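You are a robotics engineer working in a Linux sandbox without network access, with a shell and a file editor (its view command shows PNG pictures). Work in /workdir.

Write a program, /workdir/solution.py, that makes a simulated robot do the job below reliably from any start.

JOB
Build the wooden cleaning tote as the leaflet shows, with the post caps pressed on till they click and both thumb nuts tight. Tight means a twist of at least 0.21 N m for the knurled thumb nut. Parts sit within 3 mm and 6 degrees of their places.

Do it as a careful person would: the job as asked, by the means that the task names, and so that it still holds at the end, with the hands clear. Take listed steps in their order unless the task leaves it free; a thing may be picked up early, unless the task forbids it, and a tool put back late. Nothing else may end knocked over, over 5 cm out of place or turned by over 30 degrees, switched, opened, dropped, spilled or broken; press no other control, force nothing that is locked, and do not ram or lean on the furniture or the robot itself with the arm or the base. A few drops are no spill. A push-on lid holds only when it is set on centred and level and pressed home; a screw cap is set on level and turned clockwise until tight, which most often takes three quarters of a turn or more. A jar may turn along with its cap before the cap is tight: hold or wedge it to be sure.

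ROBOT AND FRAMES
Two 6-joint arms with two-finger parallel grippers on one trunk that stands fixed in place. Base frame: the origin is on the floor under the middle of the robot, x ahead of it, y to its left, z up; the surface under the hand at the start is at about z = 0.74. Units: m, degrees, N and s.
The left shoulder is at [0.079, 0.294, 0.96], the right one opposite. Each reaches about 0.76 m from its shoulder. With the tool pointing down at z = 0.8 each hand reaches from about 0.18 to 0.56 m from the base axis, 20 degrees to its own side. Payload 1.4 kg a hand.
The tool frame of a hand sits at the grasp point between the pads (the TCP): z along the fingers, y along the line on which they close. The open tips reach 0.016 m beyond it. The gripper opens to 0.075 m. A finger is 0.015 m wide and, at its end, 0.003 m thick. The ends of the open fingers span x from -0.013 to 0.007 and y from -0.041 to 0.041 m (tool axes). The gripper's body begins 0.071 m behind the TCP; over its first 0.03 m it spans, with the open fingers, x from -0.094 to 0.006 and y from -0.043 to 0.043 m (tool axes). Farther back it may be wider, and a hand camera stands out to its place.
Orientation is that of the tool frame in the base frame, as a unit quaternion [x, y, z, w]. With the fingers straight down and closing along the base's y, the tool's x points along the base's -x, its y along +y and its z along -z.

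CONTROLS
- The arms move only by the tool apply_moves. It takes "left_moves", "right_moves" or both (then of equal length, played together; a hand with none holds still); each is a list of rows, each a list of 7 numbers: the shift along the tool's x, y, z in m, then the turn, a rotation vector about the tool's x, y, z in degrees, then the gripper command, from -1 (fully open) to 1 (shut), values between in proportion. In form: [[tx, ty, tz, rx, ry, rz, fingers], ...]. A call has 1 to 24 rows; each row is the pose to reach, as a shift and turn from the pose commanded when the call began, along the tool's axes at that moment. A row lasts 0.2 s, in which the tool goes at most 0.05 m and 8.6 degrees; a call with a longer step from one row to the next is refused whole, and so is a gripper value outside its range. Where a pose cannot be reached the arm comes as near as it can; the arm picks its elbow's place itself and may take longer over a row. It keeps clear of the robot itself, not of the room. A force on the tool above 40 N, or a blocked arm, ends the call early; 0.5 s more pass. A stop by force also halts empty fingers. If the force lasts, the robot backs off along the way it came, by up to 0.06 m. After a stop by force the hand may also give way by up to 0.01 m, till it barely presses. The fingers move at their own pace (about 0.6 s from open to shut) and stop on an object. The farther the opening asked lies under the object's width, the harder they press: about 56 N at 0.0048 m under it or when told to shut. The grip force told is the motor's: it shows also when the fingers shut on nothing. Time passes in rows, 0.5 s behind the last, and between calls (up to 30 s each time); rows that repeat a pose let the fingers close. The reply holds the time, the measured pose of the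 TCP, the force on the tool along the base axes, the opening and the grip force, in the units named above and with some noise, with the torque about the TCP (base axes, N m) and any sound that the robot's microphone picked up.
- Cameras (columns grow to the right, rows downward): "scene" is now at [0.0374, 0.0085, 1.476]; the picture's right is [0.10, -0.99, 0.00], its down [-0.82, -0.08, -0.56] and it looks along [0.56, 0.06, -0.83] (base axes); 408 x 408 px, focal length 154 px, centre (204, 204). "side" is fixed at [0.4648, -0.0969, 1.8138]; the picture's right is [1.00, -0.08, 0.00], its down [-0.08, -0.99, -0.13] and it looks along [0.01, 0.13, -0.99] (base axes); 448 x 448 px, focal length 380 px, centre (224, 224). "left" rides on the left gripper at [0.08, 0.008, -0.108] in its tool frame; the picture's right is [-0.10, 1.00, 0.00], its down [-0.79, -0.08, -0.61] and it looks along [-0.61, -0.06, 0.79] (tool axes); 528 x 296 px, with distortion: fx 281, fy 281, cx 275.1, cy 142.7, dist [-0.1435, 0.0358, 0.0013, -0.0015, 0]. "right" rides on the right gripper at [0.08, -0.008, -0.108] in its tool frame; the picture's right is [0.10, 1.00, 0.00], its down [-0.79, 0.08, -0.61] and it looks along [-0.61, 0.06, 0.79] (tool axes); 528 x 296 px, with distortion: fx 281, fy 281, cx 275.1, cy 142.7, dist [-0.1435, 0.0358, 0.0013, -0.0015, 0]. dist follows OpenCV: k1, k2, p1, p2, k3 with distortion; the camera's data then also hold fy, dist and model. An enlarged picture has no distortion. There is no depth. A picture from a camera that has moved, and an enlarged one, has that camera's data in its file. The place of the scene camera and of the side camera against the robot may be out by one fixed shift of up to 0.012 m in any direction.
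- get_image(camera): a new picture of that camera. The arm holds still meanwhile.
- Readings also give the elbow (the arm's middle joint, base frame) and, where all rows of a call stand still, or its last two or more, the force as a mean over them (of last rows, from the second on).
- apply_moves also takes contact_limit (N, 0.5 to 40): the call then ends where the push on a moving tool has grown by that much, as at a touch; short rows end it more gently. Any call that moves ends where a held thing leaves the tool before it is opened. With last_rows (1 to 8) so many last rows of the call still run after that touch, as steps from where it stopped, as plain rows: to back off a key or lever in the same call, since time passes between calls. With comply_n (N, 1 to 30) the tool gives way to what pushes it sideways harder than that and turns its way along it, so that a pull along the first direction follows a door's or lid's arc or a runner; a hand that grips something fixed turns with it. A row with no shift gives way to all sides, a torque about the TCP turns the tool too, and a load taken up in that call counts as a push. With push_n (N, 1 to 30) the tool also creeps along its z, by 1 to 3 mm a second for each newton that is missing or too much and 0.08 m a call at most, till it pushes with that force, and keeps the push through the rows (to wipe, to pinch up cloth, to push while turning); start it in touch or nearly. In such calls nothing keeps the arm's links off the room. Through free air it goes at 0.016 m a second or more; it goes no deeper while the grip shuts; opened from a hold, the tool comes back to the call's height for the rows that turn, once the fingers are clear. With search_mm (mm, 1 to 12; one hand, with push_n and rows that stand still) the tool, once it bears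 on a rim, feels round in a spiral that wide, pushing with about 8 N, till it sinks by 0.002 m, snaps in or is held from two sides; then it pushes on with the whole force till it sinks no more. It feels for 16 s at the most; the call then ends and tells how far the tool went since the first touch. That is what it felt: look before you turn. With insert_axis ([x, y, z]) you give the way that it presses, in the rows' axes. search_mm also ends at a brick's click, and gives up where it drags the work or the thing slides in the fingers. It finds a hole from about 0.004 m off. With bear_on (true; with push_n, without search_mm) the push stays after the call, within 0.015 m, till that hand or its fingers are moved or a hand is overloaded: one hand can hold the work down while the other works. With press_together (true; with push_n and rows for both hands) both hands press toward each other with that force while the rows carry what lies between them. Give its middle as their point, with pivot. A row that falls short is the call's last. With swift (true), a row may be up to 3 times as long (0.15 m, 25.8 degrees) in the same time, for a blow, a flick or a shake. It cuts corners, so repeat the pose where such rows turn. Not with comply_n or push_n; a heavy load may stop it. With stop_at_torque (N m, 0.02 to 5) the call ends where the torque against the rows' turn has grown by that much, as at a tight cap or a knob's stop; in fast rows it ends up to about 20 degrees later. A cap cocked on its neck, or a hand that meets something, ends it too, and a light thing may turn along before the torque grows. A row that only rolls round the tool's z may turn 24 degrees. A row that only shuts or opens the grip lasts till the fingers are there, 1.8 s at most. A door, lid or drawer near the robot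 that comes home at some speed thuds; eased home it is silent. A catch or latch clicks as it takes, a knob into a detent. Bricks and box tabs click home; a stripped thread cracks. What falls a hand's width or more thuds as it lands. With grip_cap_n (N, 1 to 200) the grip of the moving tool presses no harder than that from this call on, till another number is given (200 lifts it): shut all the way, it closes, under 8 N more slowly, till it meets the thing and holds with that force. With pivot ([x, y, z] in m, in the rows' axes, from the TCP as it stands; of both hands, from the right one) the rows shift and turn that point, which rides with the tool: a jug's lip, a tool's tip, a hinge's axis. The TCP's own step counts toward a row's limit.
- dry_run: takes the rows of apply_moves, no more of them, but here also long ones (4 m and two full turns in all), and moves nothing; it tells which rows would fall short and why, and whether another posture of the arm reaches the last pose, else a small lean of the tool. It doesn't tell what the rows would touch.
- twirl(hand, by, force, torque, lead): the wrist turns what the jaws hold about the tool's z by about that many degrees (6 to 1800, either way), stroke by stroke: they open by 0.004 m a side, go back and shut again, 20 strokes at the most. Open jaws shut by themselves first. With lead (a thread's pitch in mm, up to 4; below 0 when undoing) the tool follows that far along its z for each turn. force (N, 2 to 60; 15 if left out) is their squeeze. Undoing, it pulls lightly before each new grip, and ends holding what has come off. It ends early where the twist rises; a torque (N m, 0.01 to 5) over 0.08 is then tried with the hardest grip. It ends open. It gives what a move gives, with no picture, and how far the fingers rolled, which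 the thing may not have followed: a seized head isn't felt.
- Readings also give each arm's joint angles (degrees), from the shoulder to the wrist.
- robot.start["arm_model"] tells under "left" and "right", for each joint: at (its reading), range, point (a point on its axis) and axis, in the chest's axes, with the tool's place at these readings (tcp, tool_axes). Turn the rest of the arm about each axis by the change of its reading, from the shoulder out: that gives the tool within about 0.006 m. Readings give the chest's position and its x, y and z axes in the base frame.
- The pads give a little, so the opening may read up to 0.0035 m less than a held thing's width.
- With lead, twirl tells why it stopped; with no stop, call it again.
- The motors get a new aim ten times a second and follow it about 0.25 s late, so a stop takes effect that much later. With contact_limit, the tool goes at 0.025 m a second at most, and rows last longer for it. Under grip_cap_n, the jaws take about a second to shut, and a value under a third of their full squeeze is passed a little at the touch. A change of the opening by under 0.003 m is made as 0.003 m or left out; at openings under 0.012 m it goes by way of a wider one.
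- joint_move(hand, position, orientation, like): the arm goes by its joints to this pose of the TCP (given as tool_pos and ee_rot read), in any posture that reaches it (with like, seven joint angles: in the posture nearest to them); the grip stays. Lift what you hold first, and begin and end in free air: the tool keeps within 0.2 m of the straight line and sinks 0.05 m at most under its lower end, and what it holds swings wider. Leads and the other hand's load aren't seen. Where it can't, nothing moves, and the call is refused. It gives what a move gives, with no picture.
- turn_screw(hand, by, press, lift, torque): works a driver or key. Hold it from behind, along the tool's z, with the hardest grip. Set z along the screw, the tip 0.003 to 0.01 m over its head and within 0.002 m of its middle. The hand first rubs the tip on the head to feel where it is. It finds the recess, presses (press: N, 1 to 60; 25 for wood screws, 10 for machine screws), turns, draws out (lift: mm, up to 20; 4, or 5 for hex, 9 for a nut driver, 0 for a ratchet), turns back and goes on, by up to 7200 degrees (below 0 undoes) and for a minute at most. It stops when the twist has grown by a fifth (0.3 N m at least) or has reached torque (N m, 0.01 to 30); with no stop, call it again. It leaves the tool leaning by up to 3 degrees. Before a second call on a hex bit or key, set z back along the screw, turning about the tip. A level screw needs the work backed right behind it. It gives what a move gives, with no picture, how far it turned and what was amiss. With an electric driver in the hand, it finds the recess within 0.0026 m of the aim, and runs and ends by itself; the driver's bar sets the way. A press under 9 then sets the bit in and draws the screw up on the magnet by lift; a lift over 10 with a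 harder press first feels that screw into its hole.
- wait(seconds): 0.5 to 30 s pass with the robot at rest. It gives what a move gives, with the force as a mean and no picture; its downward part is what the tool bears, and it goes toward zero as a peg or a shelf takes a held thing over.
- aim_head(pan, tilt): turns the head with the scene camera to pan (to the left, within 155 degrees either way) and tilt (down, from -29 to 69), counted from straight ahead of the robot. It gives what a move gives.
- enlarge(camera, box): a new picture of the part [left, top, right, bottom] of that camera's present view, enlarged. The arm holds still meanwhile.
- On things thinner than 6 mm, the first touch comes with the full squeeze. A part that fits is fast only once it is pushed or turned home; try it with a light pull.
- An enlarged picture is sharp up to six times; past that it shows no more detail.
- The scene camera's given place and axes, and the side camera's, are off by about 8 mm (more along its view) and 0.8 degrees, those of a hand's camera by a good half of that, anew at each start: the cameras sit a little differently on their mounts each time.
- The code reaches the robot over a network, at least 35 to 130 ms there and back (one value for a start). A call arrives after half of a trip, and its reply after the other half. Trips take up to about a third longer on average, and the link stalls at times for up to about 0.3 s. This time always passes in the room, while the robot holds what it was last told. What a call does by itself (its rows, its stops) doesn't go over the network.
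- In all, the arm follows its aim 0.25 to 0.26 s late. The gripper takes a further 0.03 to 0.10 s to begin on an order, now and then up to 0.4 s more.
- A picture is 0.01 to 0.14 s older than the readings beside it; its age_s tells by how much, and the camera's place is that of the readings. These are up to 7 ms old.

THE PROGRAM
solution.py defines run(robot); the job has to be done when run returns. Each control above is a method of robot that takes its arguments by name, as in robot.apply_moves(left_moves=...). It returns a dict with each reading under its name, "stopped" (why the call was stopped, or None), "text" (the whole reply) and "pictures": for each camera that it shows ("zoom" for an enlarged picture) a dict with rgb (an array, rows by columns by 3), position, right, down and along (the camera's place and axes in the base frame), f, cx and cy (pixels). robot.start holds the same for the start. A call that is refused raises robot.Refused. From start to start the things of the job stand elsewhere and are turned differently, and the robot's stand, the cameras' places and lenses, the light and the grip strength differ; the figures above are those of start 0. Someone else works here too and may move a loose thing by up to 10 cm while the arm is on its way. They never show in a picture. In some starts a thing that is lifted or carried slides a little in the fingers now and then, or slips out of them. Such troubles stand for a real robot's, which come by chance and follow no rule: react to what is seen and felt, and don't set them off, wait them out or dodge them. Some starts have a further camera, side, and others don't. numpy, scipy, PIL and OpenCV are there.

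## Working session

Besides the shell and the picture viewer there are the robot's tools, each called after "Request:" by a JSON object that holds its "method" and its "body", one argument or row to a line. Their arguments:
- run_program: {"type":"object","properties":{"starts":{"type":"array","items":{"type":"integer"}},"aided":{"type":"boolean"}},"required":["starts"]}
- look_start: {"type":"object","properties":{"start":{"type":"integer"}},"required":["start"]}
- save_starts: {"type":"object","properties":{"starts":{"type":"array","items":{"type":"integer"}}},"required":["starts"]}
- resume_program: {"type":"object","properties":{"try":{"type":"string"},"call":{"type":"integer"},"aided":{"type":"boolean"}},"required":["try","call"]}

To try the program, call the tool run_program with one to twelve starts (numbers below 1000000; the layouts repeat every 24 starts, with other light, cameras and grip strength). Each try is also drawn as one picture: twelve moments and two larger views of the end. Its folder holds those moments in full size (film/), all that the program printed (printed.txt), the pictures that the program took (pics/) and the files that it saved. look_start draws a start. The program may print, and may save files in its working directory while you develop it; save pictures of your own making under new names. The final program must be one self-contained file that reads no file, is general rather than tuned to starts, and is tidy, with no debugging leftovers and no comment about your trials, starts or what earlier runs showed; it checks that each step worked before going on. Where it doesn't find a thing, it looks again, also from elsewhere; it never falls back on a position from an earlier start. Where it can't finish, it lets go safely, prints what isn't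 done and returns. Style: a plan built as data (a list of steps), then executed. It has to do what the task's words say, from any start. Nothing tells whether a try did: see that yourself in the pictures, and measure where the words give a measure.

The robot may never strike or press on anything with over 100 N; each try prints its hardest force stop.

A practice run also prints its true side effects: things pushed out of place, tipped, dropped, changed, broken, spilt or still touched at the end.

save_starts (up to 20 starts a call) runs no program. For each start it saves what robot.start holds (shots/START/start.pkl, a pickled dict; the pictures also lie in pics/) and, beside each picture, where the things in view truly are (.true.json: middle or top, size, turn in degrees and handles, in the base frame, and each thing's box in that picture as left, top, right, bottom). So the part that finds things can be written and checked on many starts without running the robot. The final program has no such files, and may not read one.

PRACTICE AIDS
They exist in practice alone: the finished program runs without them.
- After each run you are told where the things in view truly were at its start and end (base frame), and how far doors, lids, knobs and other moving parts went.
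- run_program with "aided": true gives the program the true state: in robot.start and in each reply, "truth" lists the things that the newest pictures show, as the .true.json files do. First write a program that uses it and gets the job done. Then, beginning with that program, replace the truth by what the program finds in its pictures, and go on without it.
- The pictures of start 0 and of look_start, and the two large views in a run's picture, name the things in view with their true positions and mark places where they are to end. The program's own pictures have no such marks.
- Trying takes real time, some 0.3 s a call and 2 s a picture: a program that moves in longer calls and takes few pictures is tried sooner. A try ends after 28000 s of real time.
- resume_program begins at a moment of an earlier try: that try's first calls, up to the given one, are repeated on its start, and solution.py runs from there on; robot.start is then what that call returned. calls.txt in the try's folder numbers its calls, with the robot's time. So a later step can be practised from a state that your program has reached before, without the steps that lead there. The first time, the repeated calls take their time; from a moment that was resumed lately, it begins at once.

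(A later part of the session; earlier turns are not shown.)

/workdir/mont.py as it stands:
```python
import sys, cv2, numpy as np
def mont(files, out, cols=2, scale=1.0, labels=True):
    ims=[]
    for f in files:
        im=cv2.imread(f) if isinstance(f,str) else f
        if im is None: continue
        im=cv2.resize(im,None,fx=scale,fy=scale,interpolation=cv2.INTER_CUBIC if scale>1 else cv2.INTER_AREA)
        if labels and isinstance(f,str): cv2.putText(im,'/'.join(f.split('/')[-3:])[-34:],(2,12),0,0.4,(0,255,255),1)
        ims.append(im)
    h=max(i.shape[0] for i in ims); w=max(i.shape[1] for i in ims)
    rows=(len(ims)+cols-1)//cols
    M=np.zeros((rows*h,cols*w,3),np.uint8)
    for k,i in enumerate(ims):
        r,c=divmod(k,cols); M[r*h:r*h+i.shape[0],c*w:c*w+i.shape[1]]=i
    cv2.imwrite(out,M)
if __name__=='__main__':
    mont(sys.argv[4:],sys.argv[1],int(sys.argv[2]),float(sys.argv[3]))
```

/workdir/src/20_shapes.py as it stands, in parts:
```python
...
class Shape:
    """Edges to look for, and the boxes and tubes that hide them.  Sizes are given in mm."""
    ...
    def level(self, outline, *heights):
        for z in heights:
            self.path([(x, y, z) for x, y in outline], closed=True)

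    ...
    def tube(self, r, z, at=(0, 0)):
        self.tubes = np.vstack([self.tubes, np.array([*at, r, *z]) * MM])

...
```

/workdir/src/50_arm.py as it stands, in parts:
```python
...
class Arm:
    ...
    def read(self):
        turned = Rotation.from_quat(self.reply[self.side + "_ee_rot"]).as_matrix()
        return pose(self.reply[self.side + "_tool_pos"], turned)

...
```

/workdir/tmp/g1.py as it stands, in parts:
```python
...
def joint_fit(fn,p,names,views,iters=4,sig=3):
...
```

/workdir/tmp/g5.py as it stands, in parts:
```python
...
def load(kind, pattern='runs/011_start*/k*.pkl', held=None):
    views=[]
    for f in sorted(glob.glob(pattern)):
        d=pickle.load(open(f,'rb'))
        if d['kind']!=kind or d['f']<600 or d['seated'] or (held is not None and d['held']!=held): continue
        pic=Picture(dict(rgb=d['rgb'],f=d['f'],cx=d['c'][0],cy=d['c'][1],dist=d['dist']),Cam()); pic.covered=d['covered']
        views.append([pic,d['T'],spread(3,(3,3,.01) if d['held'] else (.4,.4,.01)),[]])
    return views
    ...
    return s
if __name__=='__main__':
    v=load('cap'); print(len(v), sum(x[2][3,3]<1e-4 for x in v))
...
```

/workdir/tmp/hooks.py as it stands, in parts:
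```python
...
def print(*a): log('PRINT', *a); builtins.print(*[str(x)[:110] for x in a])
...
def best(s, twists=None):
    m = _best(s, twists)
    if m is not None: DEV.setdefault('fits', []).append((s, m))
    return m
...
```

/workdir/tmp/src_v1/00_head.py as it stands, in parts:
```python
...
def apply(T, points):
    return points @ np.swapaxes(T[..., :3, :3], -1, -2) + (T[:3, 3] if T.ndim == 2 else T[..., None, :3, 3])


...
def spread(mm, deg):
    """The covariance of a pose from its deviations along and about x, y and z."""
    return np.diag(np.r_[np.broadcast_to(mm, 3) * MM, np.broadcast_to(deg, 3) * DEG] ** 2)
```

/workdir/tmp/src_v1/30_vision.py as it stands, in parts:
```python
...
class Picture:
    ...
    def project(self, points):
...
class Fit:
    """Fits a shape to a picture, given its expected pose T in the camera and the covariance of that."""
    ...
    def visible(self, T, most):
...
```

Request:
{"method": "run_program", "body": {
  "starts": [0,1,7],
  "aided": true
}}

```text
start 0: the program ran to its end; ended at 775 s after 312 calls; force stops 0; side effects: none; picture: runs/012_start0/film.png
truly, at the start (base frame, m): tote base middle [0.555, 0.201, 0.834], turned 174.0 degrees; grooved post middle [0.477, -0.415, 0.78], turned -153.0 degrees; grooved post middle [0.426, 0.074, 0.78], turned 12.0 degrees; grooved post middle [0.38, -0.198, 0.78], turned 14.0 degrees; grooved post middle [0.405, -0.099, 0.78], turned -70.0 degrees; tote panel middle [0.352, 0.427, 0.783], turned -106.0 degrees; tote panel middle [0.417, 0.408, 0.783], turned -106.0 degrees; tote panel middle [0.45, 0.399, 0.783], turned -106.0 degrees; tote panel middle [0.548, 0.37, 0.783], turned -106.0 degrees; tote panel middle [0.385, 0.418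, 0.783], turned -106.0 degrees; tote panel middle [0.515, 0.38, 0.783], turned -106.0 degrees; tote panel middle [0.482, 0.389, 0.783], turned -106.0 degrees; handle bar middle [0.354, 0.063, 0.747], turned -12.0 degrees; post cap middle [0.572, -0.044, 0.751], turned -98.0 degrees; post cap middle [0.323, -0.157, 0.751], turned 132.0 degrees; post cap middle [0.522, 0.03, 0.751], turned -33.0 degrees
truly, at the end (base frame, m): tote base middle [0.353, 0.18, 0.834], turned -87.0 degrees; grooved post middle [0.477, -0.415, 0.78], turned -153.0 degrees; grooved post middle [0.325, -0.082, 0.78], turned -149.0 degrees; grooved post middle [0.38, -0.198, 0.78], turned 14.0 degrees; grooved post middle [0.405, -0.099, 0.78], turned -70.0 degrees; tote panel middle [0.352, 0.427, 0.783], turned -106.0 degrees; tote panel middle [0.417, 0.408, 0.783], turned -106.0 degrees; tote panel middle [0.45, 0.399, 0.783], turned -106.0 degrees; tote panel middle [0.548, 0.37, 0.783], turned -106.0 degrees; tote panel middle [0.385, 0.418, 0.783], turned -106.0 degrees; tote panel middle [0.515, 0.38, 0.783], turned -106.0 degrees; tote panel middle [0.482, 0.389, 0.783], turned -106.0 degrees; handle bar middle [0.353, 0.18, 0.912], turned 93.0 degrees; post cap middle [0.572, -0.044, 0.751], turned -98.0 degrees; post cap middle [0.323, -0.157, 0.751], turned 132.0 degrees; post cap middle [0.522, 0.03, 0.751], turned -33.0 degrees
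set the base within reach: the base is not where it was set down
set the base within reach: something has been moved
put in the thumb nut 1: the nut cannot be made out in the fingers
put in the thumb nut 2: the nut is not in the fingers
The tote is built.

start 1: the program ran to its end; ended at 214 s after 119 calls; force stops 0; side effects: none; picture: runs/012_start1/film.png
truly, at the start (base frame, m): tote base middle [0.486, 0.09, 0.834], turned 86.0 degrees; grooved post middle [0.408, -0.159, 0.78], turned 142.0 degrees; grooved post middle [0.432, -0.236, 0.78], turned 118.0 degrees; grooved post middle [0.322, -0.232, 0.78], turned -141.0 degrees; grooved post middle [0.498, -0.184, 0.78], turned 175.0 degrees; tote panel middle [0.423, 0.412, 0.783], turned -95.0 degrees; tote panel middle [0.491, 0.407, 0.783], turned -95.0 degrees; tote panel middle [0.525, 0.404, 0.783], turned -95.0 degrees; tote panel middle [0.627, 0.396, 0.783], turned -95.0 degrees; tote panel middle [0.457, 0.409, 0.783], turned -95.0 degrees; tote panel middle [0.593, 0.398, 0.783], turned -95.0 degrees; tote panel middle [0.559, 0.401, 0.783], turned -95.0 degrees; handle bar middle [0.36, 0.233, 0.747], turned -174.0 degrees; post cap middle [0.268, -0.244, 0.751], turned 22.0 degrees; post cap middle [0.522, -0.126, 0.751], turned -98.0 degrees; post cap middle [0.546, -0.176, 0.751], turned 121.0 degrees
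truly, at the end (base frame, m): tote base middle [0.344, 0.15, 0.834], turned 83.0 degrees; grooved post middle [0.408, -0.159, 0.78], turned 142.0 degrees; grooved post middle [0.432, -0.236, 0.78], turned 118.0 degrees; grooved post middle [0.322, -0.232, 0.78], turned -141.0 degrees; grooved post middle [0.498, -0.184, 0.78], turned 175.0 degrees; tote panel middle [0.319, 0.394, 0.783], turned -94.0 degrees; tote panel middle [0.388, 0.391, 0.783], turned -94.0 degrees; tote panel middle [0.422, 0.389, 0.783], turned -94.0 degrees; tote panel middle [0.524, 0.383, 0.783], turned -94.0 degrees; tote panel middle [0.354, 0.393, 0.783], turned -94.0 degrees; tote panel middle [0.489, 0.385, 0.783], turned -94.0 degrees; tote panel middle [0.455, 0.387, 0.783], turned -94.0 degrees; handle bar middle [0.261, 0.208, 0.747], turned 173.0 degrees; post cap middle [0.268, -0.244, 0.751], turned 22.0 degrees; post cap middle [0.522, -0.126, 0.751], turned -98.0 degrees; post cap middle [0.546, -0.176, 0.751], turned 121.0 degrees
set the base within reach: something has been moved
put in the handle bar: no arm can move a bar to a free spot
put in the handle bar: no arm can move a bar to a free spot
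put in the handle bar: no arm can move a bar to a free spot
put in the handle bar: no arm can move a bar to a free spot
put in the handle bar: no arm can move a bar to a free spot
put in the handle bar: no arm can move a bar to a free spot
put in the handle bar: no arm can move a bar to a free spot
put in the handle bar: no arm can move a bar to a free spot
Not done: put in the handle bar; put in the thumb nut 1; put in the thumb nut 2; put the rack back; take the hands clear

start 7: the program ran to its end; ended at 711 s after 314 calls; force stops 0; side effects: none; picture: runs/012_start7/film.png
truly, at the start (base frame, m): tote base middle [0.521, 0.039, 0.834], turned -91.0 degrees; grooved post middle [0.362, -0.265, 0.78], turned 122.0 degrees; grooved post middle [0.485, -0.135, 0.78], turned 37.0 degrees; grooved post middle [0.505, -0.291, 0.78], turned -89.0 degrees; grooved post middle [0.357, 0.024, 0.78], turned -103.0 degrees; tote panel middle [0.462, 0.339, 0.783], turned -76.0 degrees; tote panel middle [0.528, 0.356, 0.783], turned -76.0 degrees; tote panel middle [0.561, 0.365, 0.783], turned -76.0 degrees; tote panel middle [0.66, 0.39, 0.783], turned -76.0 degrees; tote panel middle [0.495, 0.348, 0.783], turned -76.0 degrees; tote panel middle [0.627, 0.382, 0.783], turned -76.0 degrees; tote panel middle [0.594, 0.373, 0.783], turned -76.0 degrees; handle bar middle [0.36, 0.198, 0.747], turned -136.0 degrees; post cap middle [0.431, -0.246, 0.751], turned 172.0 degrees; post cap middle [0.616, -0.306, 0.751], turned 80.0 degrees; post cap middle [0.32, 0.086, 0.751], turned -154.0 degrees
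truly, at the end (base frame, m): tote base middle [0.352, 0.11, 0.834], turned -94.0 degrees; grooved post middle [0.362, -0.265, 0.78], turned 122.0 degrees; grooved post middle [0.485, -0.135, 0.78], turned 37.0 degrees; grooved post middle [0.505, -0.291, 0.78], turned -89.0 degrees; grooved post middle [0.291, -0.088, 0.78], turned -1.0 degrees; tote panel middle [0.341, 0.324, 0.783], turned -76.0 degrees; tote panel middle [0.409, 0.341, 0.783], turned -76.0 degrees; tote panel middle [0.442, 0.349, 0.783], turned -76.0 degrees; tote panel middle [0.539, 0.372, 0.783], turned -76.0 degrees; tote panel middle [0.376, 0.332, 0.783], turned -76.0 degrees; tote panel middle [0.506, 0.364, 0.783], turned -76.0 degrees; tote panel middle [0.473, 0.357, 0.783], turned -76.0 degrees; handle bar middle [0.352, 0.11, 0.912], turned -93.0 degrees; post cap middle [0.431, -0.246, 0.751], turned 172.0 degrees; post cap middle [0.616, -0.306, 0.751], turned 80.0 degrees; post cap middle [0.288, -0.238, 0.751], turned -49.0 degrees
put in the thumb nut 2: the nut did not stay where it was set down
put in the thumb nut 2: the arm was stopped: stopped in row 4 (left hand): the held thing left the tool; the c
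put the rack back: there is no way to move the rack
put the rack back: there is no way to move the rack
put the rack back: there is no way to move the rack
put the rack back: there is no way to move the rack
put the rack back: there is no way to move the rack
put the rack back: there is no way to move the rack
put the rack back: there is no way to move the rack
put the rack back: there is no way to move the rack
Not done: put the rack back; take the hands clear
```

```bash
cd /workdir && awk '/STEP put in the thumb nut 1/,/STEP put the rack/' runs/012_start0/out.txt | grep -v "settle\|  \.[0-9]\|swing\|grip" | cut -c1-260 | head -75
```

```text
[ 164  285] STEP put in the thumb nut 1 real 244 cpu 54
[ 164  285]  carry inf None (0.0)
[ 164  285]  ferry nut 0.4 right [390. -35.] (0.9)
[ 168  299]   see#64 nut True s0.75 e129 su2 tier0/1 yellow d [-2.  -0.9  0.4 -0.1  0.3  0. ] 
[ 168  299]   see#65 post True s0.79 e111 su16 tier0/1 wood d [ 0.2 -0.7 -1.8 -0.5 -0.3  0.1] err [ 4.6 -7.7  0.1] tilt 0
[ 168  299]   see#66 cap True s0.76 e27 su1 tier0/1 None d [ 0.3  0.1 -0.   0.   0.   0. ] err far
[ 168  299]   see#67 cap True s0.75 e128 su6 tier0/1 brown d [-0.1  0.2 -1.4 -0.   0.2  0. ] err [  6.6 -10.6  -0.1] tilt 0
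[ 169  299]   see#68 nut True s0.57 e174 su1 tier0/1 yellow d [ 0.3 -0.1  0.2  0.   0.1 -0. ] 
[ 175  308]   see#69 nut True s0.51 e111 su3 tier2/3 yellow d [ 5.1  0.4 -6.1  1.8  5.7 -0. ] 
[ 177  312]   see#70 nut True s0.50 e110 su0 tier0/3 yellow d [ 0.  -0.   0.   0.1  0.1 -0. ] 
[ 182  319]   see#71 nut True s0.67 e220 su7 tier0/3 yellow d [-6.6 -0.8  2.2 -0.1 -0.2 -0.5] 
[ 182  319]  carry 0.2 left (0.1)
[ 187  337]   see#72 nut True s0.72 e125 su9 tier0/3 yellow d [-4.8  5.2  0.8  0.1  0.4 -0.4] 
[ 187  337]   see#73 base True s0.84 e366 su6 tier0/1 wood d [ 1.4  1.9  0.1  0.5 -0.3  0.2] err [10.7 -4.8  1.6] tilt 0
[ 187  337]   see#74 post True s0.80 e651 su9 tier0/1 wood d [-0.   0.9 -1.4  0.2  0.2  0.3] err [ 5.8 -6.8 -0.8] tilt 0
[ 187  337]   see#75 post True s0.75 e44 su3 tier0/1 None d [ 1.7  1.2 -0.   0.1 -0.1  0. ] err [ 6.4 -4.5 -0.3] tilt 0
[ 188  337]   see#76 nut True s0.59 e183 su4 tier0/1 yellow d [ 0.1  0.   0.4 -0.1 -0.   0. ] 
[ 198  349]   see#77 nut True s0.46 e83 su6 tier1/3 yellow d [ 5.2 -0.4 -3.6 -0.7  3.3 -0. ] 
[ 200  355]   see#78 base True s0.68 e688 su3 tier0/3 brown d [ 2.1 -1.8  0.2 -0.1  0.  -0. ] err [12.  -4.5  1.5] tilt 0
[ 201  355]   see#79 nut True s0.57 e90 su4 tier1/3 wood d [-0.9  0.   0.4  0.1 -7.2 -0.1] 
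[ 201  355]   see#80 base True s0.71 e612 su0 tier0/3 brown d [ 0.1 -0.  -0.   0.  -0.   0.1] err [12.1 -4.5  1.5] tilt 0
[ 206  362]   see#81 nut False s0.57 e87 su0 tier0/3 wood d [-0.1 -0.   0.1  0.   0.  -0. ] 
[ 206  362] PRINT put in the thumb nut 1: the nut cannot be made out in the fingers
[ 207  364]  recover missing [] (0.0)
[ 209  366]   see#82 base True s0.77 e685 su1 tier0/1 wood d [ 1.1 -2.1  0.6 -0.1 -0.   0.2] err [12.6 -4.3  1.5] tilt 0
[ 210  366]   see#83 nut True s0.50 e64 su1 tier0/3 yellow d [-0.3 -0.   0.4 -0.1  0.2  0. ] 
[ 210  366]   see#84 base True s0.78 e826 su0 tier0/1 brown d [-0.2 -0.  -0.2 -0.   0.   0. ] err [12.6 -4.4  1.5] tilt 0
[ 214  371]   see#85 nut True s0.56 e86 su1 tier0/3 yellow d [-0.1 -0.   0.3  0.  -0.  -0. ] 
[ 214  371]   see#86 base True s0.80 e936 su1 tier0/1 brown d [ 0.3 -1.   0.3 -0.1  0.   0.2] err [12.6 -4.4  1.4] tilt 0
[ 217  374]  lower nut True 8.4 (0.0)
[ 218  374] nut []
[ 220  420] nut [([0.353, 0.18, 0.834], [0.74, 0.929], 0, -87.0)]
[ 221  492] REPLY twirl None ['fingers rolled: 3.0', 'strokes: 3']
[ 221  492] twirl -10.44520154680717 0.075 l p[305. 171. 928.] q[-36.  -5. 122.  64.  -3. 118.] {'stopped': None, 't': 491.8, 'fingers rolled': 3.0, 'strokes': 3}
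[ 222  492] nut [([0.353, 0.18, 0.834], [0.74, 0.929], 0, -87.0)]
[ 223  567] REPLY twirl None ['fingers rolled: 3.0', 'strokes: 3']
[ 223  567] twirl -10.524587549985643 0.075 l p[297. 170. 928.] q[-38.  -6. 124.  65.  -4. 118.] {'stopped': None, 't': 566.6, 'fingers rolled': 3.0, 'strokes': 3}
[ 224  567] nut [([0.353, 0.18, 0.834], [0.74, 0.929], 0, -87.0)]
[ 226  617] nut [([0.353, 0.18, 0.834], [0.74, 0.929], 0, -87.0)]
[ 229  619]   see#87 base True s0.65 e328 su1 tier0/3 wood d [-0.4 -0.1  0.7 -0.1 -0.  -0.2] err [13.6 -4.4  1.5] tilt 0
[ 230  619]   see#88 base True s0.67 e320 su0 tier0/1 wood d [-0.  -0.   0.1 -0.   0.  -0. ] err [13.6 -4.4  1.5] tilt 0
[ 230  619]   see#89 nut False s0.30 e0 su6 tier0/2 brown d [ 0.5 -0.8 -7.1  0.2  0.2 -0.1] 
[ 232  625]   see#90 base True s0.70 e1094 su1 tier0/1 wood d [ 1.3  0.8 -0.1  0.  -0.2  0. ] err [13.3 -4.2  1.2] tilt 0
[ 232  625]   see#91 nut False s0.42 e14 su15 tier0/2 None d [ -1.2   0.  -13.5   0.3  -0.2  -0. ] 
[ 234  629]   see#92 base True s0.69 e1028 su1 tier0/1 wood d [ 1.  -0.  -0.3 -0.  -0.1 -0.1] err [13.4 -4.2  1.1] tilt 0
[ 234  629]   see#93 nut True s0.57 e37 su20 tier1/2 None d [  3.4   0.8 -19.    1.2  -0.1  -0.2] 
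[ 234  629]  check_seat nut [ -2.9   1.8 -19. ]  (1.6)
[ 234  629] STEP put in the thumb nut 2 real 471 cpu 64
[ 234  629]  carry inf None (0.0)
[ 234  629]  ferry nut 1.3 right [390. -35.] (0.8)
[ 237  639]   see#94 nut True s0.68 e107 su4 tier0/3 yellow d [-3.2 -2.  -1.8 -0.3  0.5  0. ] 
[ 237  639]   see post None
[ 238  639]   see#96 nut True s0.54 e152 su1 tier0/1 yellow d [-0.   0.1  0.2 -0.2 -0.1  0. ] 
[ 246  650]   see#97 nut True s0.47 e86 su2 tier2/3 yellow d [ 3.2  0.5 -6.5  0.5 -5.4  0.1] 
[ 249  658]   see#98 nut True s0.44 e80 su2 tier2/3 yellow d [ 0.8 -0.5 -1.3  0.3  0.2 -0.3] 
[ 254  664]   see#99 nut True s0.60 e173 su5 tier0/3 yellow d [-5.5 -0.1  1.1 -0.2 -0.2 -0.4] 
[ 254  664]  carry 1.0 left (0.1)
[ 259  682]   see#100 nut True s0.71 e118 su7 tier0/3 yellow d [-5.1  3.5  1.6  0.2  0.5 -0.3] 
[ 259  682]   see#101 base True s0.84 e375 su10 tier0/1 wood d [ 1.   3.6  0.4  0.4 -0.3 -0.1] err [12.6 -4.   0.4] tilt 0
[ 259  682]   see#102 post True s0.81 e642 su7 tier0/1 wood d [ 0.7  0.5 -1.3  0.2 -0.   0.1] err [ 6.1 -6.2 -1.8] tilt 0
[ 259  682]   see#103 post True s0.75 e73 su3 tier0/1 None d [-0.1  0.3 -0.3  0.1 -0.1  0.4] err [ 6.5 -4.4 -1.4] tilt 0
[ 260  682]   see#104 nut True s0.56 e164 su3 tier0/1 yellow d [ 0.1  0.   0.4 -0.1 -0.   0. ] 
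[ 271  696] PRINT put in the thumb nut 2: the nut is not in the fingers
[ 274  700]   see#105 nut True s0.78 e109 su1 tier0/1 yellow d [ 0.  -0.   1.7 -0.1  0.3 -0. ] 
[ 274  700]  find nut True [367.2   7.  746.3] (0.3)
[ 274  700]  recover missing [] (0.3)
[ 274  700]  carry 0.7 left (0.1)
[ 276  704]   see#106 nut True s0.63 e97 su2 tier0/3 yellow d [-0.5  1.2  1.5  0.3  0.3 -0. ] 
[ 276  704]   see#107 base True s0.84 e321 su8 tier0/1 None d [ 2.1  1.9 -0.3  0.4 -0.1  0.1] err [12.5 -4.5  0.7] tilt 0
[ 276  704]   see#108 post True s0.85 e301 su1 tier0/1 wood d [-0.1  0.2 -0.2  0.1  0.1 -0.1] err [ 6.1 -6.2 -1.8] tilt 0
[ 276  704]   see#109 post True s0.84 e124 su5 tier0/1 wood d [-0.3  0.1 -0.5  0.   0.3 -0.2] err [ 6.7 -4.4 -1.5] tilt 0
[ 277  704]   see#110 nut True s0.52 e141 su3 tier0/1 yellow d [ 0.5 -0.3  0.1  0.1 -0.1 -0. ] 
[ 285  715]   see#111 nut True s0.47 e85 su2 tier2/3 yellow d [ 5.  -0.3 -5.2 -0.8 -5.2  0. ] 
[ 287  719]   see#112 base True s0.65 e830 su4 tier0/3 wood d [ 3.7 -2.4  0.  -0.2 -0.2  0.2] err [12.7 -4.   0.6] tilt 0
[ 288  719]   see#113 nut True s0.56 e87 su0 tier0/3 yellow d [-0.   0.  -0.   0.   0.1  0. ] 
```

```bash
cd /workdir && grep -h "twirl" runs/012_start0/out.txt runs/012_start7/out.txt | grep -v REPLY | cut -c1-420; grep -h "nut \[(" runs/012_start7/out.txt | cut -c1-200;  tail -5 runs/012_start0/printed.txt | cut -c1-300; cd runs/012_start0; python3 ../../mont.py /workdir/tmp/m.png 3 0.66 o0068.jpg o0069.jpg o0085.jpg o0089.jpg o0091.jpg o0093.jpg
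```

```text
[ 219  420] twirl 0.42179709885536987 0.0069 l p[311. 173. 939.] q[-35.  -4. 119.  67.  -2. 118.] {'stopped': 'the grip shut on nothing', 't': 419.6, 'fingers rolled': 0.0, 'strokes': 0}
[ 221  492] twirl -10.44520154680717 0.075 l p[305. 171. 928.] q[-36.  -5. 122.  64.  -3. 118.] {'stopped': None, 't': 491.8, 'fingers rolled': 3.0, 'strokes': 3}
[ 223  567] twirl -10.524587549985643 0.075 l p[297. 170. 928.] q[-38.  -6. 124.  65.  -4. 118.] {'stopped': None, 't': 566.6, 'fingers rolled': 3.0, 'strokes': 3}
[ 225  617] twirl -1.3430893505177455 0.0001 l p[290. 167. 937.] q[-40.  -7. 123.  67.  -5. 118.] {'stopped': 'the grip shut on nothing', 't': 616.8, 'fingers rolled': 0.0, 'strokes': 0}
[ 297  753] twirl 4.420358318660944 0.0 l p[419. 177. 944.] q[-25.  18.  92.  73.  -4. 118.] {'stopped': 'the grip shut on nothing', 't': 753.3, 'heard': 'thud', 'fingers rolled': 0.0, 'strokes': 0}
[ 299  756] twirl 4.431282544914317 0.0 l p[419. 177. 944.] q[-25.  18.  92.  73.  -4. 118.] {'stopped': 'the jaws are shut, and hold nothing', 't': 755.7, 'fingers rolled': 0.0, 'strokes': 0}
[ 301  758] twirl 4.4417520357323825 0.0 l p[419. 177. 944.] q[-25.  18.  92.  73.  -4. 118.] {'stopped': 'the jaws are shut, and hold nothing', 't': 758.0, 'fingers rolled': 0.0, 'strokes': 0}
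[ 303  760] twirl 4.451779736041495 0.0 l p[419. 177. 944.] q[-25.  18.  92.  73.  -4. 118.] {'stopped': 'the jaws are shut, and hold nothing', 't': 760.3, 'fingers rolled': 0.0, 'strokes': 0}
[ 305  763] twirl 4.460318209342784 0.0 l p[419. 177. 944.] q[-25.  19.  92.  73.  -4. 118.] {'stopped': 'the jaws are shut, and hold nothing', 't': 762.6, 'fingers rolled': 0.0, 'strokes': 0}
[ 223  394] twirl 0.5022131157846887 0.0 l p[407. 115. 944.] q[-37.  20.  89.  65.  -4. 109.] {'stopped': 'the grip shut on nothing', 't': 393.6, 'heard': 'thud', 'fingers rolled': 0.0, 'strokes': 0}
[ 225  396] twirl 0.5312138455373372 0.0 l p[407. 115. 944.] q[-37.  20.  89.  65.  -4. 109.] {'stopped': 'the jaws are shut, and hold nothing', 't': 395.8, 'fingers rolled': 0.0, 'strokes': 0}
[ 227  398] twirl 0.5593264424451627 0.0 l p[407. 116. 944.] q[-37.  20.  89.  65.  -4. 109.] {'stopped': 'the jaws are shut, and hold nothing', 't': 398.0, 'fingers rolled': 0.0, 'strokes': 0}
[ 229  400] twirl 0.5865515882170769 0.0 l p[407. 116. 944.] q[-37.  20.  89.  65.  -4. 109.] {'stopped': 'the jaws are shut, and hold nothing', 't': 400.3, 'fingers rolled': 0.0, 'strokes': 0}
[ 290  550] twirl -3.770700687985795 0.007 l p[294. 117. 943.] q[-50.   2. 112.  66.  -5. 118.] {'stopped': 'the grip shut on nothing', 't': 549.9, 'heard': 'thud', 'fingers rolled': 50.0, 'strokes': 1}
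[ 292  611] twirl -11.965328500897488 0.075 l p[291. 114. 935.] q[-51.   2. 113.  64.  -6. 118.] {'stopped': None, 't': 610.8, 'fingers rolled': 2.0, 'strokes': 2}
[ 294  667] twirl -11.231456453620003 0.0 l p[284. 110. 935.] q[-53.   3. 113.  65.  -5. 118.] {'stopped': 'the grip shut on nothing', 't': 666.7, 'fingers rolled': 0.0, 'strokes': 0}
[ 296  669] twirl -11.223620724658655 0.0 l p[284. 110. 935.] q[-53.   3. 113.  65.  -5. 118.] {'stopped': 'the jaws are shut, and hold nothing', 't': 668.9, 'fingers rolled': 0.0, 'strokes': 0}
[ 224  394] nut [([0.354, 0.111, 0.834], [0.74, 0.929], 0, -94.0)]
[ 226  396] nut [([0.354, 0.111, 0.834], [0.74, 0.929], 0, -94.0)]
[ 228  398] nut [([0.354, 0.111, 0.834], [0.74, 0.929], 0, -94.0)]
[ 230  400] nut [([0.354, 0.111, 0.834], [0.74, 0.929], 0, -94.0)]
[ 291  550] nut [([0.353, 0.11, 0.834], [0.74, 0.929], 0, -94.0)]
[ 293  611] nut [([0.353, 0.11, 0.834], [0.74, 0.929], 0, -93.0)]
[ 295  667] nut [([0.352, 0.11, 0.834], [0.74, 0.929], 0, -93.0)]
[ 297  669] nut [([0.352, 0.11, 0.834], [0.74, 0.929], 0, -93.0)]
set the base within reach: the base is not where it was set down
set the base within reach: something has been moved
put in the thumb nut 1: the nut cannot be made out in the fingers
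put in the thumb nut 2: the nut is not in the fingers
The tote is built.
```

View /workdir/tmp/m.png

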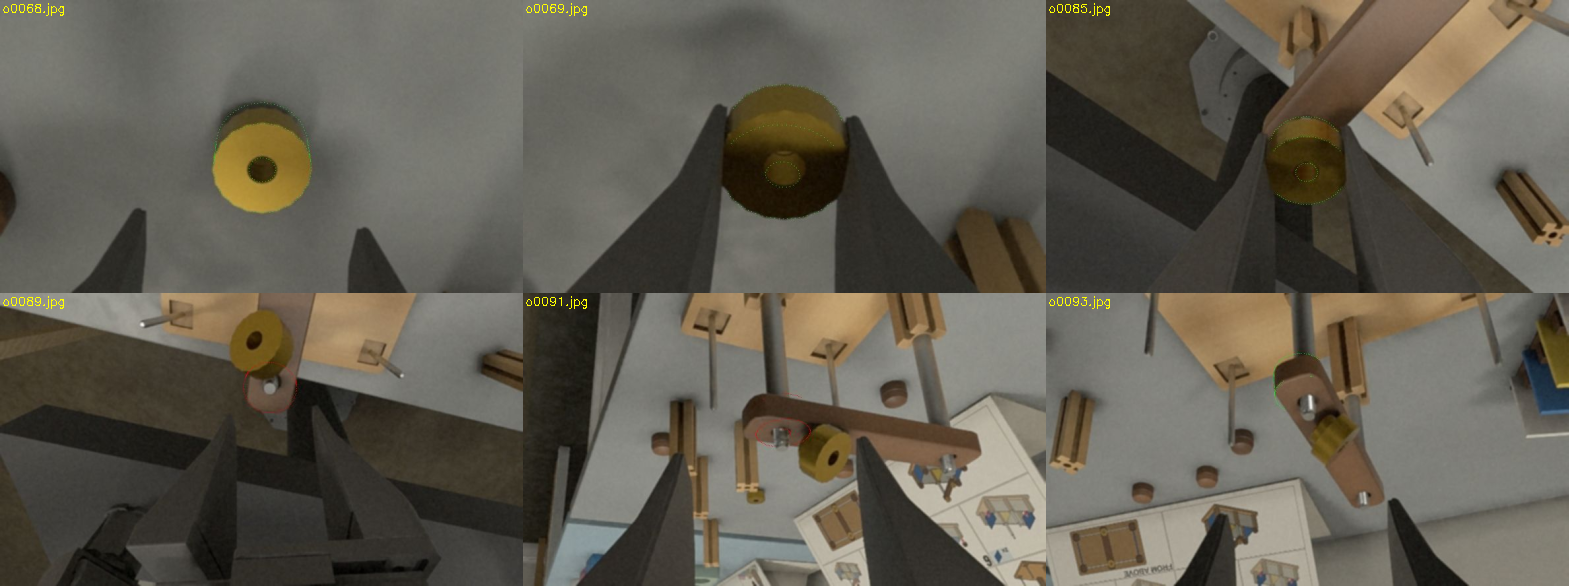

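```bash
cd /workdir && cat > tmp/g6.py <<'EOF'
exec(open('tmp/g5.py').read().split("if __name__")[0])
def nut(r,h,ri):
    s=Shape()
    def ring(r,z,n=84):
        t=np.linspace(0,2*np.pi,n,endpoint=False); s.level(np.c_[np.cos(t),np.sin(t)]*r,z)
    s.tube(r,(-h,h)); ring(r+.01,-h); ring(r+.01,h); ring(ri,h,26)
    return s
def show(s,v):
    ims=[]
    for pic,T,cov,_ in v[::max(1,len(v)//10)][:10]:
        f=Fit(pic,s,T,cov); m=f.best(); u=pic.project(apply(m.T,f.visible(m.T,300)[0])); c=pic.project(m.T[:3,3]); k=150/(pic.f*.022/m.T[2,3])
        im=cv2.warpAffine(pic.rgb[:,:,::-1],np.array([[k,0,150-c[0]*k],[0,k,150-c[1]*k]]),(300,300)); im=np.ascontiguousarray((255*(im/255.)**.65).astype(np.uint8))
        for x,y in ((u-c)*k+150).round().astype(int): im[y,x]=(0,255,0)
        cv2.putText(im,'%.2f z%.0f'%(m.score,m.T[2,3]*1e3),(2,12),0,.4,(0,255,255)); ims.append(im)
    cv2.imwrite('tmp/m.png',np.vstack([np.hstack(ims[:5]),np.hstack(ims[5:10])]))
if __name__=='__main__':
    v=load('nut','runs/012_*/k*.pkl'); print(len(v))
    for x in v: x[2]=x[2]+spread(4,0)
    for h in (5,5.5,6,6.5,7):
      for r in (14,):
        s=nut(r,h,4.05); ms=[Fit(x[0],s,x[1],x[2]).best() for x in v]; print(r,h,np.mean([m.score for m in ms if x[2][3,3]<1e-4 or 1]).round(3), np.mean([m.score for m,x in zip(ms,v) if x[2][3,3]<1e-4]).round(3))
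    s=nut(14,6.1,4.05)
    for x in v: x[1]=Fit(x[0],s,x[1],x[2]).best().T
    p=joint_fit(lambda h,ri: nut(14,h,ri),[6.1,4.05],'h ri',v,8)
    show(nut(14,*p),v)
EOF
OMP_NUM_THREADS=1 python3 tmp/g6.py; grep -h "grip" runs/012_start0/out.txt | tail -12 | cut -c1-40 | tr '\n' ' '
```

```text
20
14 5 0.621 0.662
14 5.5 0.659 0.71
14 6 0.626 0.68
14 6.5 0.582 0.618
14 7 0.557 0.619
20 0.617 h=5.84 ri=4.20
20 0.689 h=5.69 ri=4.35
20 0.758 h=5.64 ri=4.38
20 0.764 h=5.61 ri=4.38
20 0.766 h=5.59 ri=4.38
20 0.766 h=5.57 ri=4.38
20 0.766 h=5.56 ri=4.38
20 0.766 h=5.56 ri=4.38
[ 219  420] twirl 0.42179709885536987 0. [ 225  617] REPLY twirl the grip shut on [ 225  617] twirl -1.3430893505177455 0. [ 227  618]  grip 45.9 (0.0) [ 244  648]  grip 26.0 (0.0) [ 252  662]  grip 49.9 (0.0) [ 270  694]  grip 0.0 (0.0) [ 272  697]  grip 16.1 (0.0) [ 283  713]  grip 25.8 (0.0) [ 297  753] REPLY twirl the grip shut on [ 297  753] twirl 4.420358318660944 0.0  [ 307  764]  grip 46.0 (0.0) 
```

View /workdir/tmp/m.png

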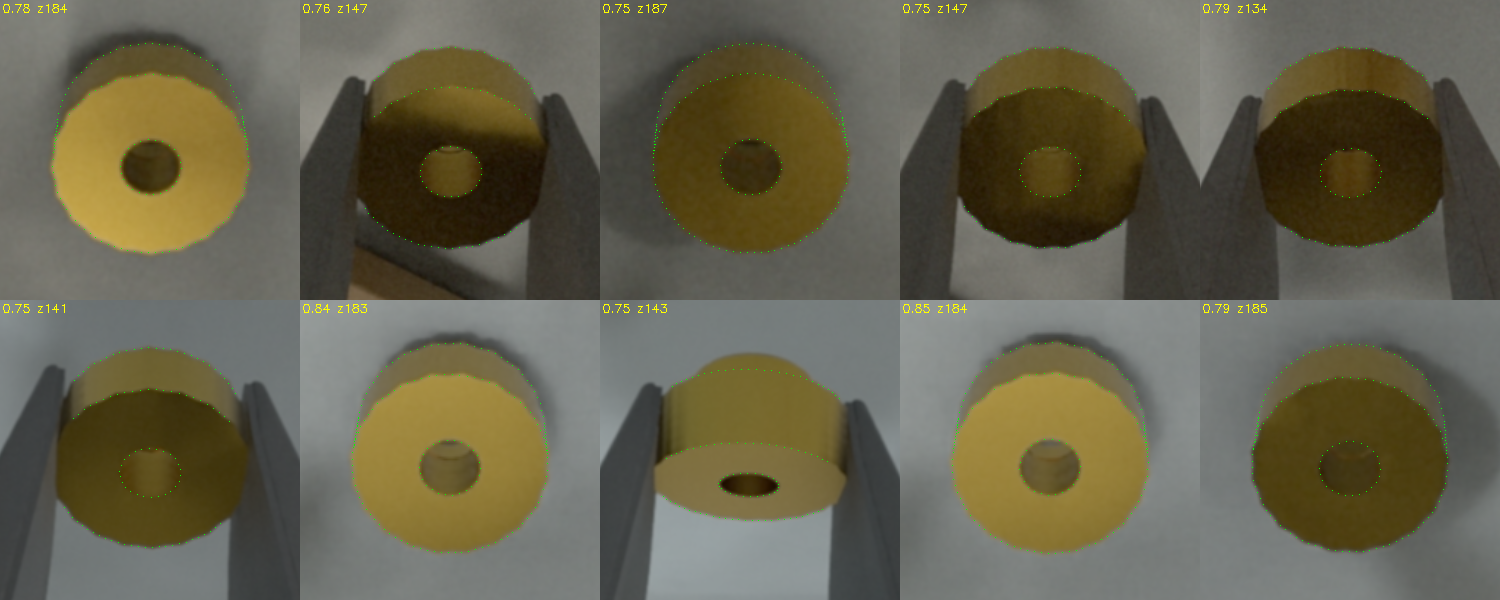

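```bash
cd /workdir && for s in 0 7; do grep -B32 "REPLY twirl" runs/012_start$s/out.txt | grep "swing" | cut -c1-120; done; grep -n twirl runs/012_start0/calls.txt | cut -c1-200 | head -3; echo; grep -B14 -A8 "left the tool" runs/012_start7/out.txt | cut -c1-170 | head -26; echo; awk '/STEP set the base/,/STEP put in the handle/' runs/012_start0/out.txt | grep -v "settle\|swing" | tail -32 | cut -c1-150
```

```text
[ 199  355]  swing l p[311. 177. 979.] q[-31.   5. 100.  77.   4.  52.] (0.1)
[ 208  366]  swing l p[313. 178. 978.] q[-35.  -0. 106.  78.  -2.  93.] (0.0)
[ 275  704]  swing l p[369.   7. 808.] q[-43.  51.  70.  62.   1.  11.] (0.3)
[ 286  719]  swing l p[420. 178. 983.] q[-25.  23.  78.  83.  -2.  88.] (0.2)
[ 196  342]  swing r p[  82. -512.  980.] q[-85.  -3. 107.  77.   1.  -1.] (0.1)
[ 198  350]  swing l p[371. -80. 805.] q[-47.  61.  53.  64.   1. -76.] (0.2)
[ 209  366]  swing l p[404. 115. 982.] q[-37.  24.  75.  76.  -3.  86.] (0.1)
[ 272  479]  swing l p[552. 240. 801.] q[-13.  60.  55.  63.   1.  93.] (0.2)
[ 281  494]  swing l p[295. 124. 985.] q[-47.  10.  92.  75.  -4.  47.] (0.1)
219:219 419.6 s twirl
221:221 491.8 s twirl
223:223 566.6 s twirl

[ 254  442] PRINT put in the thumb nut 2: the nut did not stay where it was set down
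[ 255  446]  recover missing [] (0.0)
[ 255  446]  carry 0.4 left (0.1)
[ 256  451]  swing r p[  79. -513.  976.] q[-85.  -2. 107.  77.   1.  -1.] (0.0)
[ 258  460]  swing l p[377. -83. 808.] q[-47.  62.  50.  65.   1. -76.] (0.2)
[ 259  460]   see#98 nut True s0.76 e129 su2 tier0/1 yellow d [ 0.1 -3.2  2.  -0.3 -0.1 -0.1] 
[ 259  460]   see#99 base True s0.89 e696 su2 tier0/1 wood d [ 0.2 -1.1 -0.5 -0.1 -0.1  0. ] err [-5.6  5.7  1.9] tilt 0
[ 259  460]   see#100 post True s0.88 e143 su1 tier0/1 wood d [-0.5 -0.5 -0.4 -0.1  0.1 -0.1] err [-1.4  8.9 -0.2] tilt 0
[ 259  460]   see post None
[ 260  460]   see#102 nut True s0.60 e191 su3 tier0/1 yellow d [-0.3 -0.   0.6 -0.   0.1  0. ] 
[ 261  461]  settle True [1.2 0.5 1.4] (0.0)
[ 264  465]  settle True [ 0.4 -0.2  0.1] (0.0)
[ 265  466]  grip 26.5 (0.0)
[ 267  468]   see#103 nut True s0.46 e84 su4 tier2/3 yellow d [ 5.2 -0.1 -6.  -2.1 -4.1 -0. ] 
[ 268  471] REPLY apply_moves stopped in row 4 (left hand): the held thing left the tool; the commanded pose is now the measured one ['stopped in row 4 (left hand): the h
[ 268  471] PRINT put in the thumb nut 2: the arm was stopped: stopped in row 4 (left hand): the held thing left the tool; the commanded pose is now the measured one
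[ 269  472]  grip 16.0 (0.0)
[ 271  474]   see#104 nut True s0.90 e65 su0 tier0/1 yellow d [ 0.1  0.2 -0.3  0.  -0.   0. ] 
[ 271  474]  find nut True [555.9 240.7 747.4] (0.2)
[ 271  474]  recover missing [] (0.2)
[ 271  474]  carry 0.1 left (0.1)
[ 272  479]  swing l p[552. 240. 801.] q[-13.  60.  55.  63.   1.  93.] (0.2)
[ 273  479]   see#105 nut True s0.70 e111 su4 tier0/3 yellow d [ 5.7  2.6 -0.1  0.  -0.1 -0. ] 
[ 273  479]   see#106 base True s0.83 e572 su7 tier0/1 wood d [-3.4  0.4 -0.7 -0.1  0.2  0. ] err [-5.1  5.6  1.7] tilt 0

[  62  133]   see#37 bar True s0.88 e243 su1 tier0/1 brown d [0.1 0.  0.1 0.  0.2 0. ] err [19.9 -5.1  1.3] tilt 2
[  66  138]  grip 47.9 (0.0)
[  68  140]   see#38 bar True s0.84 e274 su0 tier0/1 brown d [ 0.4 -0.4  0.7  0.  -0.  -0.1] err [19.8 -5.  -0.4] tilt 0
[  68  140]  ferry post 0.6 left [330. -85.] (0.5)
[  71  148]   see#39 post True s0.79 e397 su3 tier0/1 wood d [-2.3 -0.7 -0.7  0.2  0.2 -0.1] err [ 8.4 -6.6 -0.5] tilt 0
[  71  148]   see#40 base True s0.84 e904 su4 tier0/1 wood d [ 0.1 -0.6 -0.1 -0.   0.  -0.1] err [ 11.3 -10.6   1.7] tilt 0
[  71  148]   see cap None
[  72  148]   see#42 post True s0.79 e586 su1 tier0/1 wood d [-0.2  0.1  0.2  0.   0.   0.1] err [ 8.3 -6.7 -0.6] tilt 0
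[  79  158]  grip 23.2 (0.0)
[  81  160]   see#43 post True s0.79 e517 su0 tier0/1 wood d [-0.2 -0.   0.   0.2  0.3  0.2] err [ 8.5 -6.3 -0.6] tilt 0
[  84  167]   see#44 post True s0.72 e453 su2 tier0/1 wood d [-0.3 -0.1  0.4 -0.  -0.1  0. ] err [ 6.7 -1.9  1.7] tilt 1
[  88  173]  grip 46.2 (0.0)
[  90  175]   see#45 post True s0.74 e474 su3 tier0/1 wood d [-0.2 -0.6  1.9  0.1 -0.5  0.8] err [ 6.3 -2.9 -0.4] tilt 0
[  92  181]   see#46 base True s0.81 e416 su2 tier0/1 None d [-1.1  0.7 -1.5 -0.1  0.2  0.2] err [ 11.4 -10.9   1.7] tilt 0
[  92  181]   see rack None
[  96  187]  grip 11.8 (0.0)
[ 107  203]  grip 39.9 (0.0)
[ 109  205]   see#48 base False s0.34 e34 su1 tier0/3 wood d [-2.9 -2.   0.   0.1 -0.1  3.1] err far
[ 109  205] PRINT set the base within reach: the base is not where it was set down
[ 110  208]  recover missing [] (0.0)
[ 110  208]  best_haul base 8.0 left [368.4 117.3] -> [380. 180.] turn 0 blockers [] (0.0)
[ 113  215]   see#49 base False s0.20 e-219 su8 tier0/3 white d [-8.2 -5.5 -0.8  0.2  0.3  8.7] err far
[ 113  215]   see#50 base True s0.73 e696 su0 tier0/1 wood d [-0.   0.   0.6 -0.   0.   0. ] err [11.5 -4.3  1.8] tilt 0
[ 113  215]  find base True [395.4 157.7 739.7] (2.0)
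[ 113  215] PRINT set the base within reach: something has been moved
[ 114  220]  recover missing [] (0.0)
[ 114  220]  best_haul base 8.6 left [395.4 157.7] -> [365. 180.] turn 60 blockers [] (0.0)
[ 116  222]   see#51 base True s0.74 e1041 su1 tier0/1 wood d [ 1.5  0.5 -0.4  0.1 -0.1  0.3] err [11.9 -3.9  1.7] tilt 0
[ 120  228]  grip 12.2 (0.0)
[ 129  241]  grip 40.0 (0.0)
[ 131  243]   see#52 base True s0.76 e1171 su1 tier0/1 wood d [-0.1  0.4 -0.1  0.1 -0.2 -2.1] err [10.3 -4.1  1.9] tilt 0
[ 131  243] STEP put in the handle bar real 215 cpu 51
```

```bash
cd /workdir && grep -n "best_haul" runs/012_start*/out.txt | cut -c1-170; awk '$2>=92 && $2<=131 || $1 ~ /^\[1[0-3][0-9]/' runs/012_start0/out.txt | grep "settle\|swing" | cut -c1-110 | head -24; echo; awk '/STEP set the base/,/STEP put in the thumb/' runs/012_start1/out.txt | grep -v "settle\|swing" | cut -c1-150 | head -40
```

```text
runs/012_start0/out.txt:70:[  48  100]  best_haul base 14.0 left [565.2 190.1] -> [365. 120.] turn 90 blockers ['bar', 'post'] (0.3)
runs/012_start0/out.txt:115:[ 110  208]  best_haul base 8.0 left [368.4 117.3] -> [380. 180.] turn 0 blockers [] (0.0)
runs/012_start0/out.txt:122:[ 114  220]  best_haul base 8.6 left [395.4 157.7] -> [365. 180.] turn 60 blockers [] (0.0)
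runs/012_start1/out.txt:69:[  45   95]  best_haul rack 1.5 left [533.8 393.3] -> [433.8 373.3] turn 0 blockers [] (0.0)
runs/012_start1/out.txt:83:[  63  122]  best_haul base 8.4 left [486.2  76. ] -> [350. 140.] turn 0 blockers ['bar', 'cap'] (1.4)
runs/012_start1/out.txt:93:[  67  138]  best_haul base 6.8 left [486.3  76.1] -> [350. 140.] turn 0 blockers ['cap'] (0.5)
runs/012_start7/out.txt:69:[  49   98]  best_haul rack 1.7 left [551.7 377.9] -> [426.7 357.9] turn 0 blockers [] (0.1)
runs/012_start7/out.txt:83:[  63  124]  best_haul base 10.4 left [516.   48.8] -> [350. 120.] turn 0 blockers ['bar', 'post', 'cap'] (1.5)
[  93  182]  settle True [-1.4  0.6  1.4] (0.0)
[  95  186]  settle True [ 0.2 -0.9  0.9] (0.0)
[ 100  190]  settle False [-1.6  1.2 -3.6] (0.0)
[ 103  199]  settle True [ 2.1 -2.  -0.7] (0.0)
[ 106  202]  settle False [-0.2  0.1  3.2] (0.0)
[ 112  215]  swing l p[312. 125. 926.] q[-39.  14. 101.  69.   2.  53.] (0.2)
[ 115  222]  swing l p[365. 204. 929.] q[-23.  11. 105.  68.   2.  88.] (0.1)
[ 117  223]  settle True [ 0.9 -0.2  5.3] (0.0)
[ 119  227]  settle True [0.4 0.6 0.2] (0.0)
[ 124  232]  settle False [-0.7  0.5 -3.5] (0.0)
[ 125  237]  settle True [ 0.1 -1.2 -1.9] (0.0)
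[ 128  240]  settle False [ 0.1 -0.1  2.4] (0.0)

[  63  122] STEP set the base within reach real 132 cpu 39
[  63  122]  best_haul base 8.4 left [486.2  76. ] -> [350. 140.] turn 0 blockers ['bar', 'cap'] (1.4)
[  63  122]  ferry bar 0.6 left [370. 515.] (0.7)
[  66  133]   see#35 bar False s0.08 e-110 su1 tier0/3 white d [ 0.3 -2.4 -0.6 -0.3  0.  -0.1] err far
[  66  133]   see#36 base True s0.87 e409 su6 tier0/1 wood d [-1.7 -1.5 -0.7  0.1  0.3 -0. ] err [  0.5 -14.1   3.2] tilt 0
[  66  133]   see rack None
[  66  133]   see#38 bar True s0.67 e123 su0 tier0/1 white d [ 6.7 -0.  -0.1 -0.   0.  -0. ] err far
[  66  133]  find bar True [135.8 190.5 748.1] (1.7)
[  66  133] PRINT set the base within reach: something has been moved
[  67  138]  recover missing [] (0.0)
[  67  138]  best_haul base 6.8 left [486.3  76.1] -> [350. 140.] turn 0 blockers ['cap'] (0.5)
[  67  138]  ferry cap 0.3 left [310. -85.] (1.2)
[  69  145]   see#39 cap True s0.78 e159 su3 tier0/1 brown d [-1.  -1.7  1.6 -0.2  0.  -0.2] err far
[  69  145]   see#40 base True s0.86 e377 su3 tier0/1 wood d [-0.4 -0.  -0.9  0.1 -0.  -0.1] err [  0.8 -14.5   3.4] tilt 0
[  70  145]   see#41 cap True s0.75 e316 su8 tier0/1 brown d [ 0.1 -0.3  1.2 -0.1  0.1 -0. ] err far
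[  78  154]  grip 26.6 (0.0)
[  80  156]   see#42 cap True s0.92 e322 su2 tier0/1 brown d [ 0.2 -0.   1.9  0.4 -0.1  0. ] err far
[  82  161]   see#43 cap True s0.79 e249 su0 tier0/1 brown d [-0.  0.  0. -0.  0. -0.] err far
[  86  166]  grip 49.8 (0.0)
[  88  168]   see#44 cap True s0.74 e283 su6 tier0/1 brown d [-1.2  0.7  4.7  0.4 -0.3  0.2] err far
[  90  172]   see#45 base True s0.77 e698 su13 tier0/1 wood d [ 2.5 -4.4 -0.5 -0.1  0.1  0.4] err [  1.5 -15.7   4.2] tilt 0
[  98  181]  grip 12.2 (0.0)
[ 107  191]  grip 40.3 (0.0)
[ 109  193]   see#46 base True s0.78 e805 su2 tier0/1 wood d [-3.2 -1.6  1.4 -0.1  0.  -3. ] err [  5.4 -12.1   4.5] tilt 0
[ 109  193] STEP put in the handle bar real 187 cpu 49
[ 109  193]  carry inf None (0.0)
[ 109  193] PRINT put in the handle bar: no arm can move a bar to a free spot
[ 110  196]  recover missing [] (0.0)
[ 110  196]  carry inf None (0.0)
[ 110  196] PRINT put in the handle bar: no arm can move a bar to a free spot
[ 111  198]  recover missing [] (0.0)
[ 111  198]  carry inf None (0.0)
[ 111  198] PRINT put in the handle bar: no arm can move a bar to a free spot
[ 112  200]  recover missing [] (0.0)
[ 112  200]  carry inf None (0.0)
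[ 112  200] PRINT put in the handle bar: no arm can move a bar to a free spot
[ 113  201]  recover missing [] (0.0)
[ 113  201]  carry inf None (0.0)
[ 113  201] PRINT put in the handle bar: no arm can move a bar to a free spot
[ 114  202]  recover missing [] (0.0)
```

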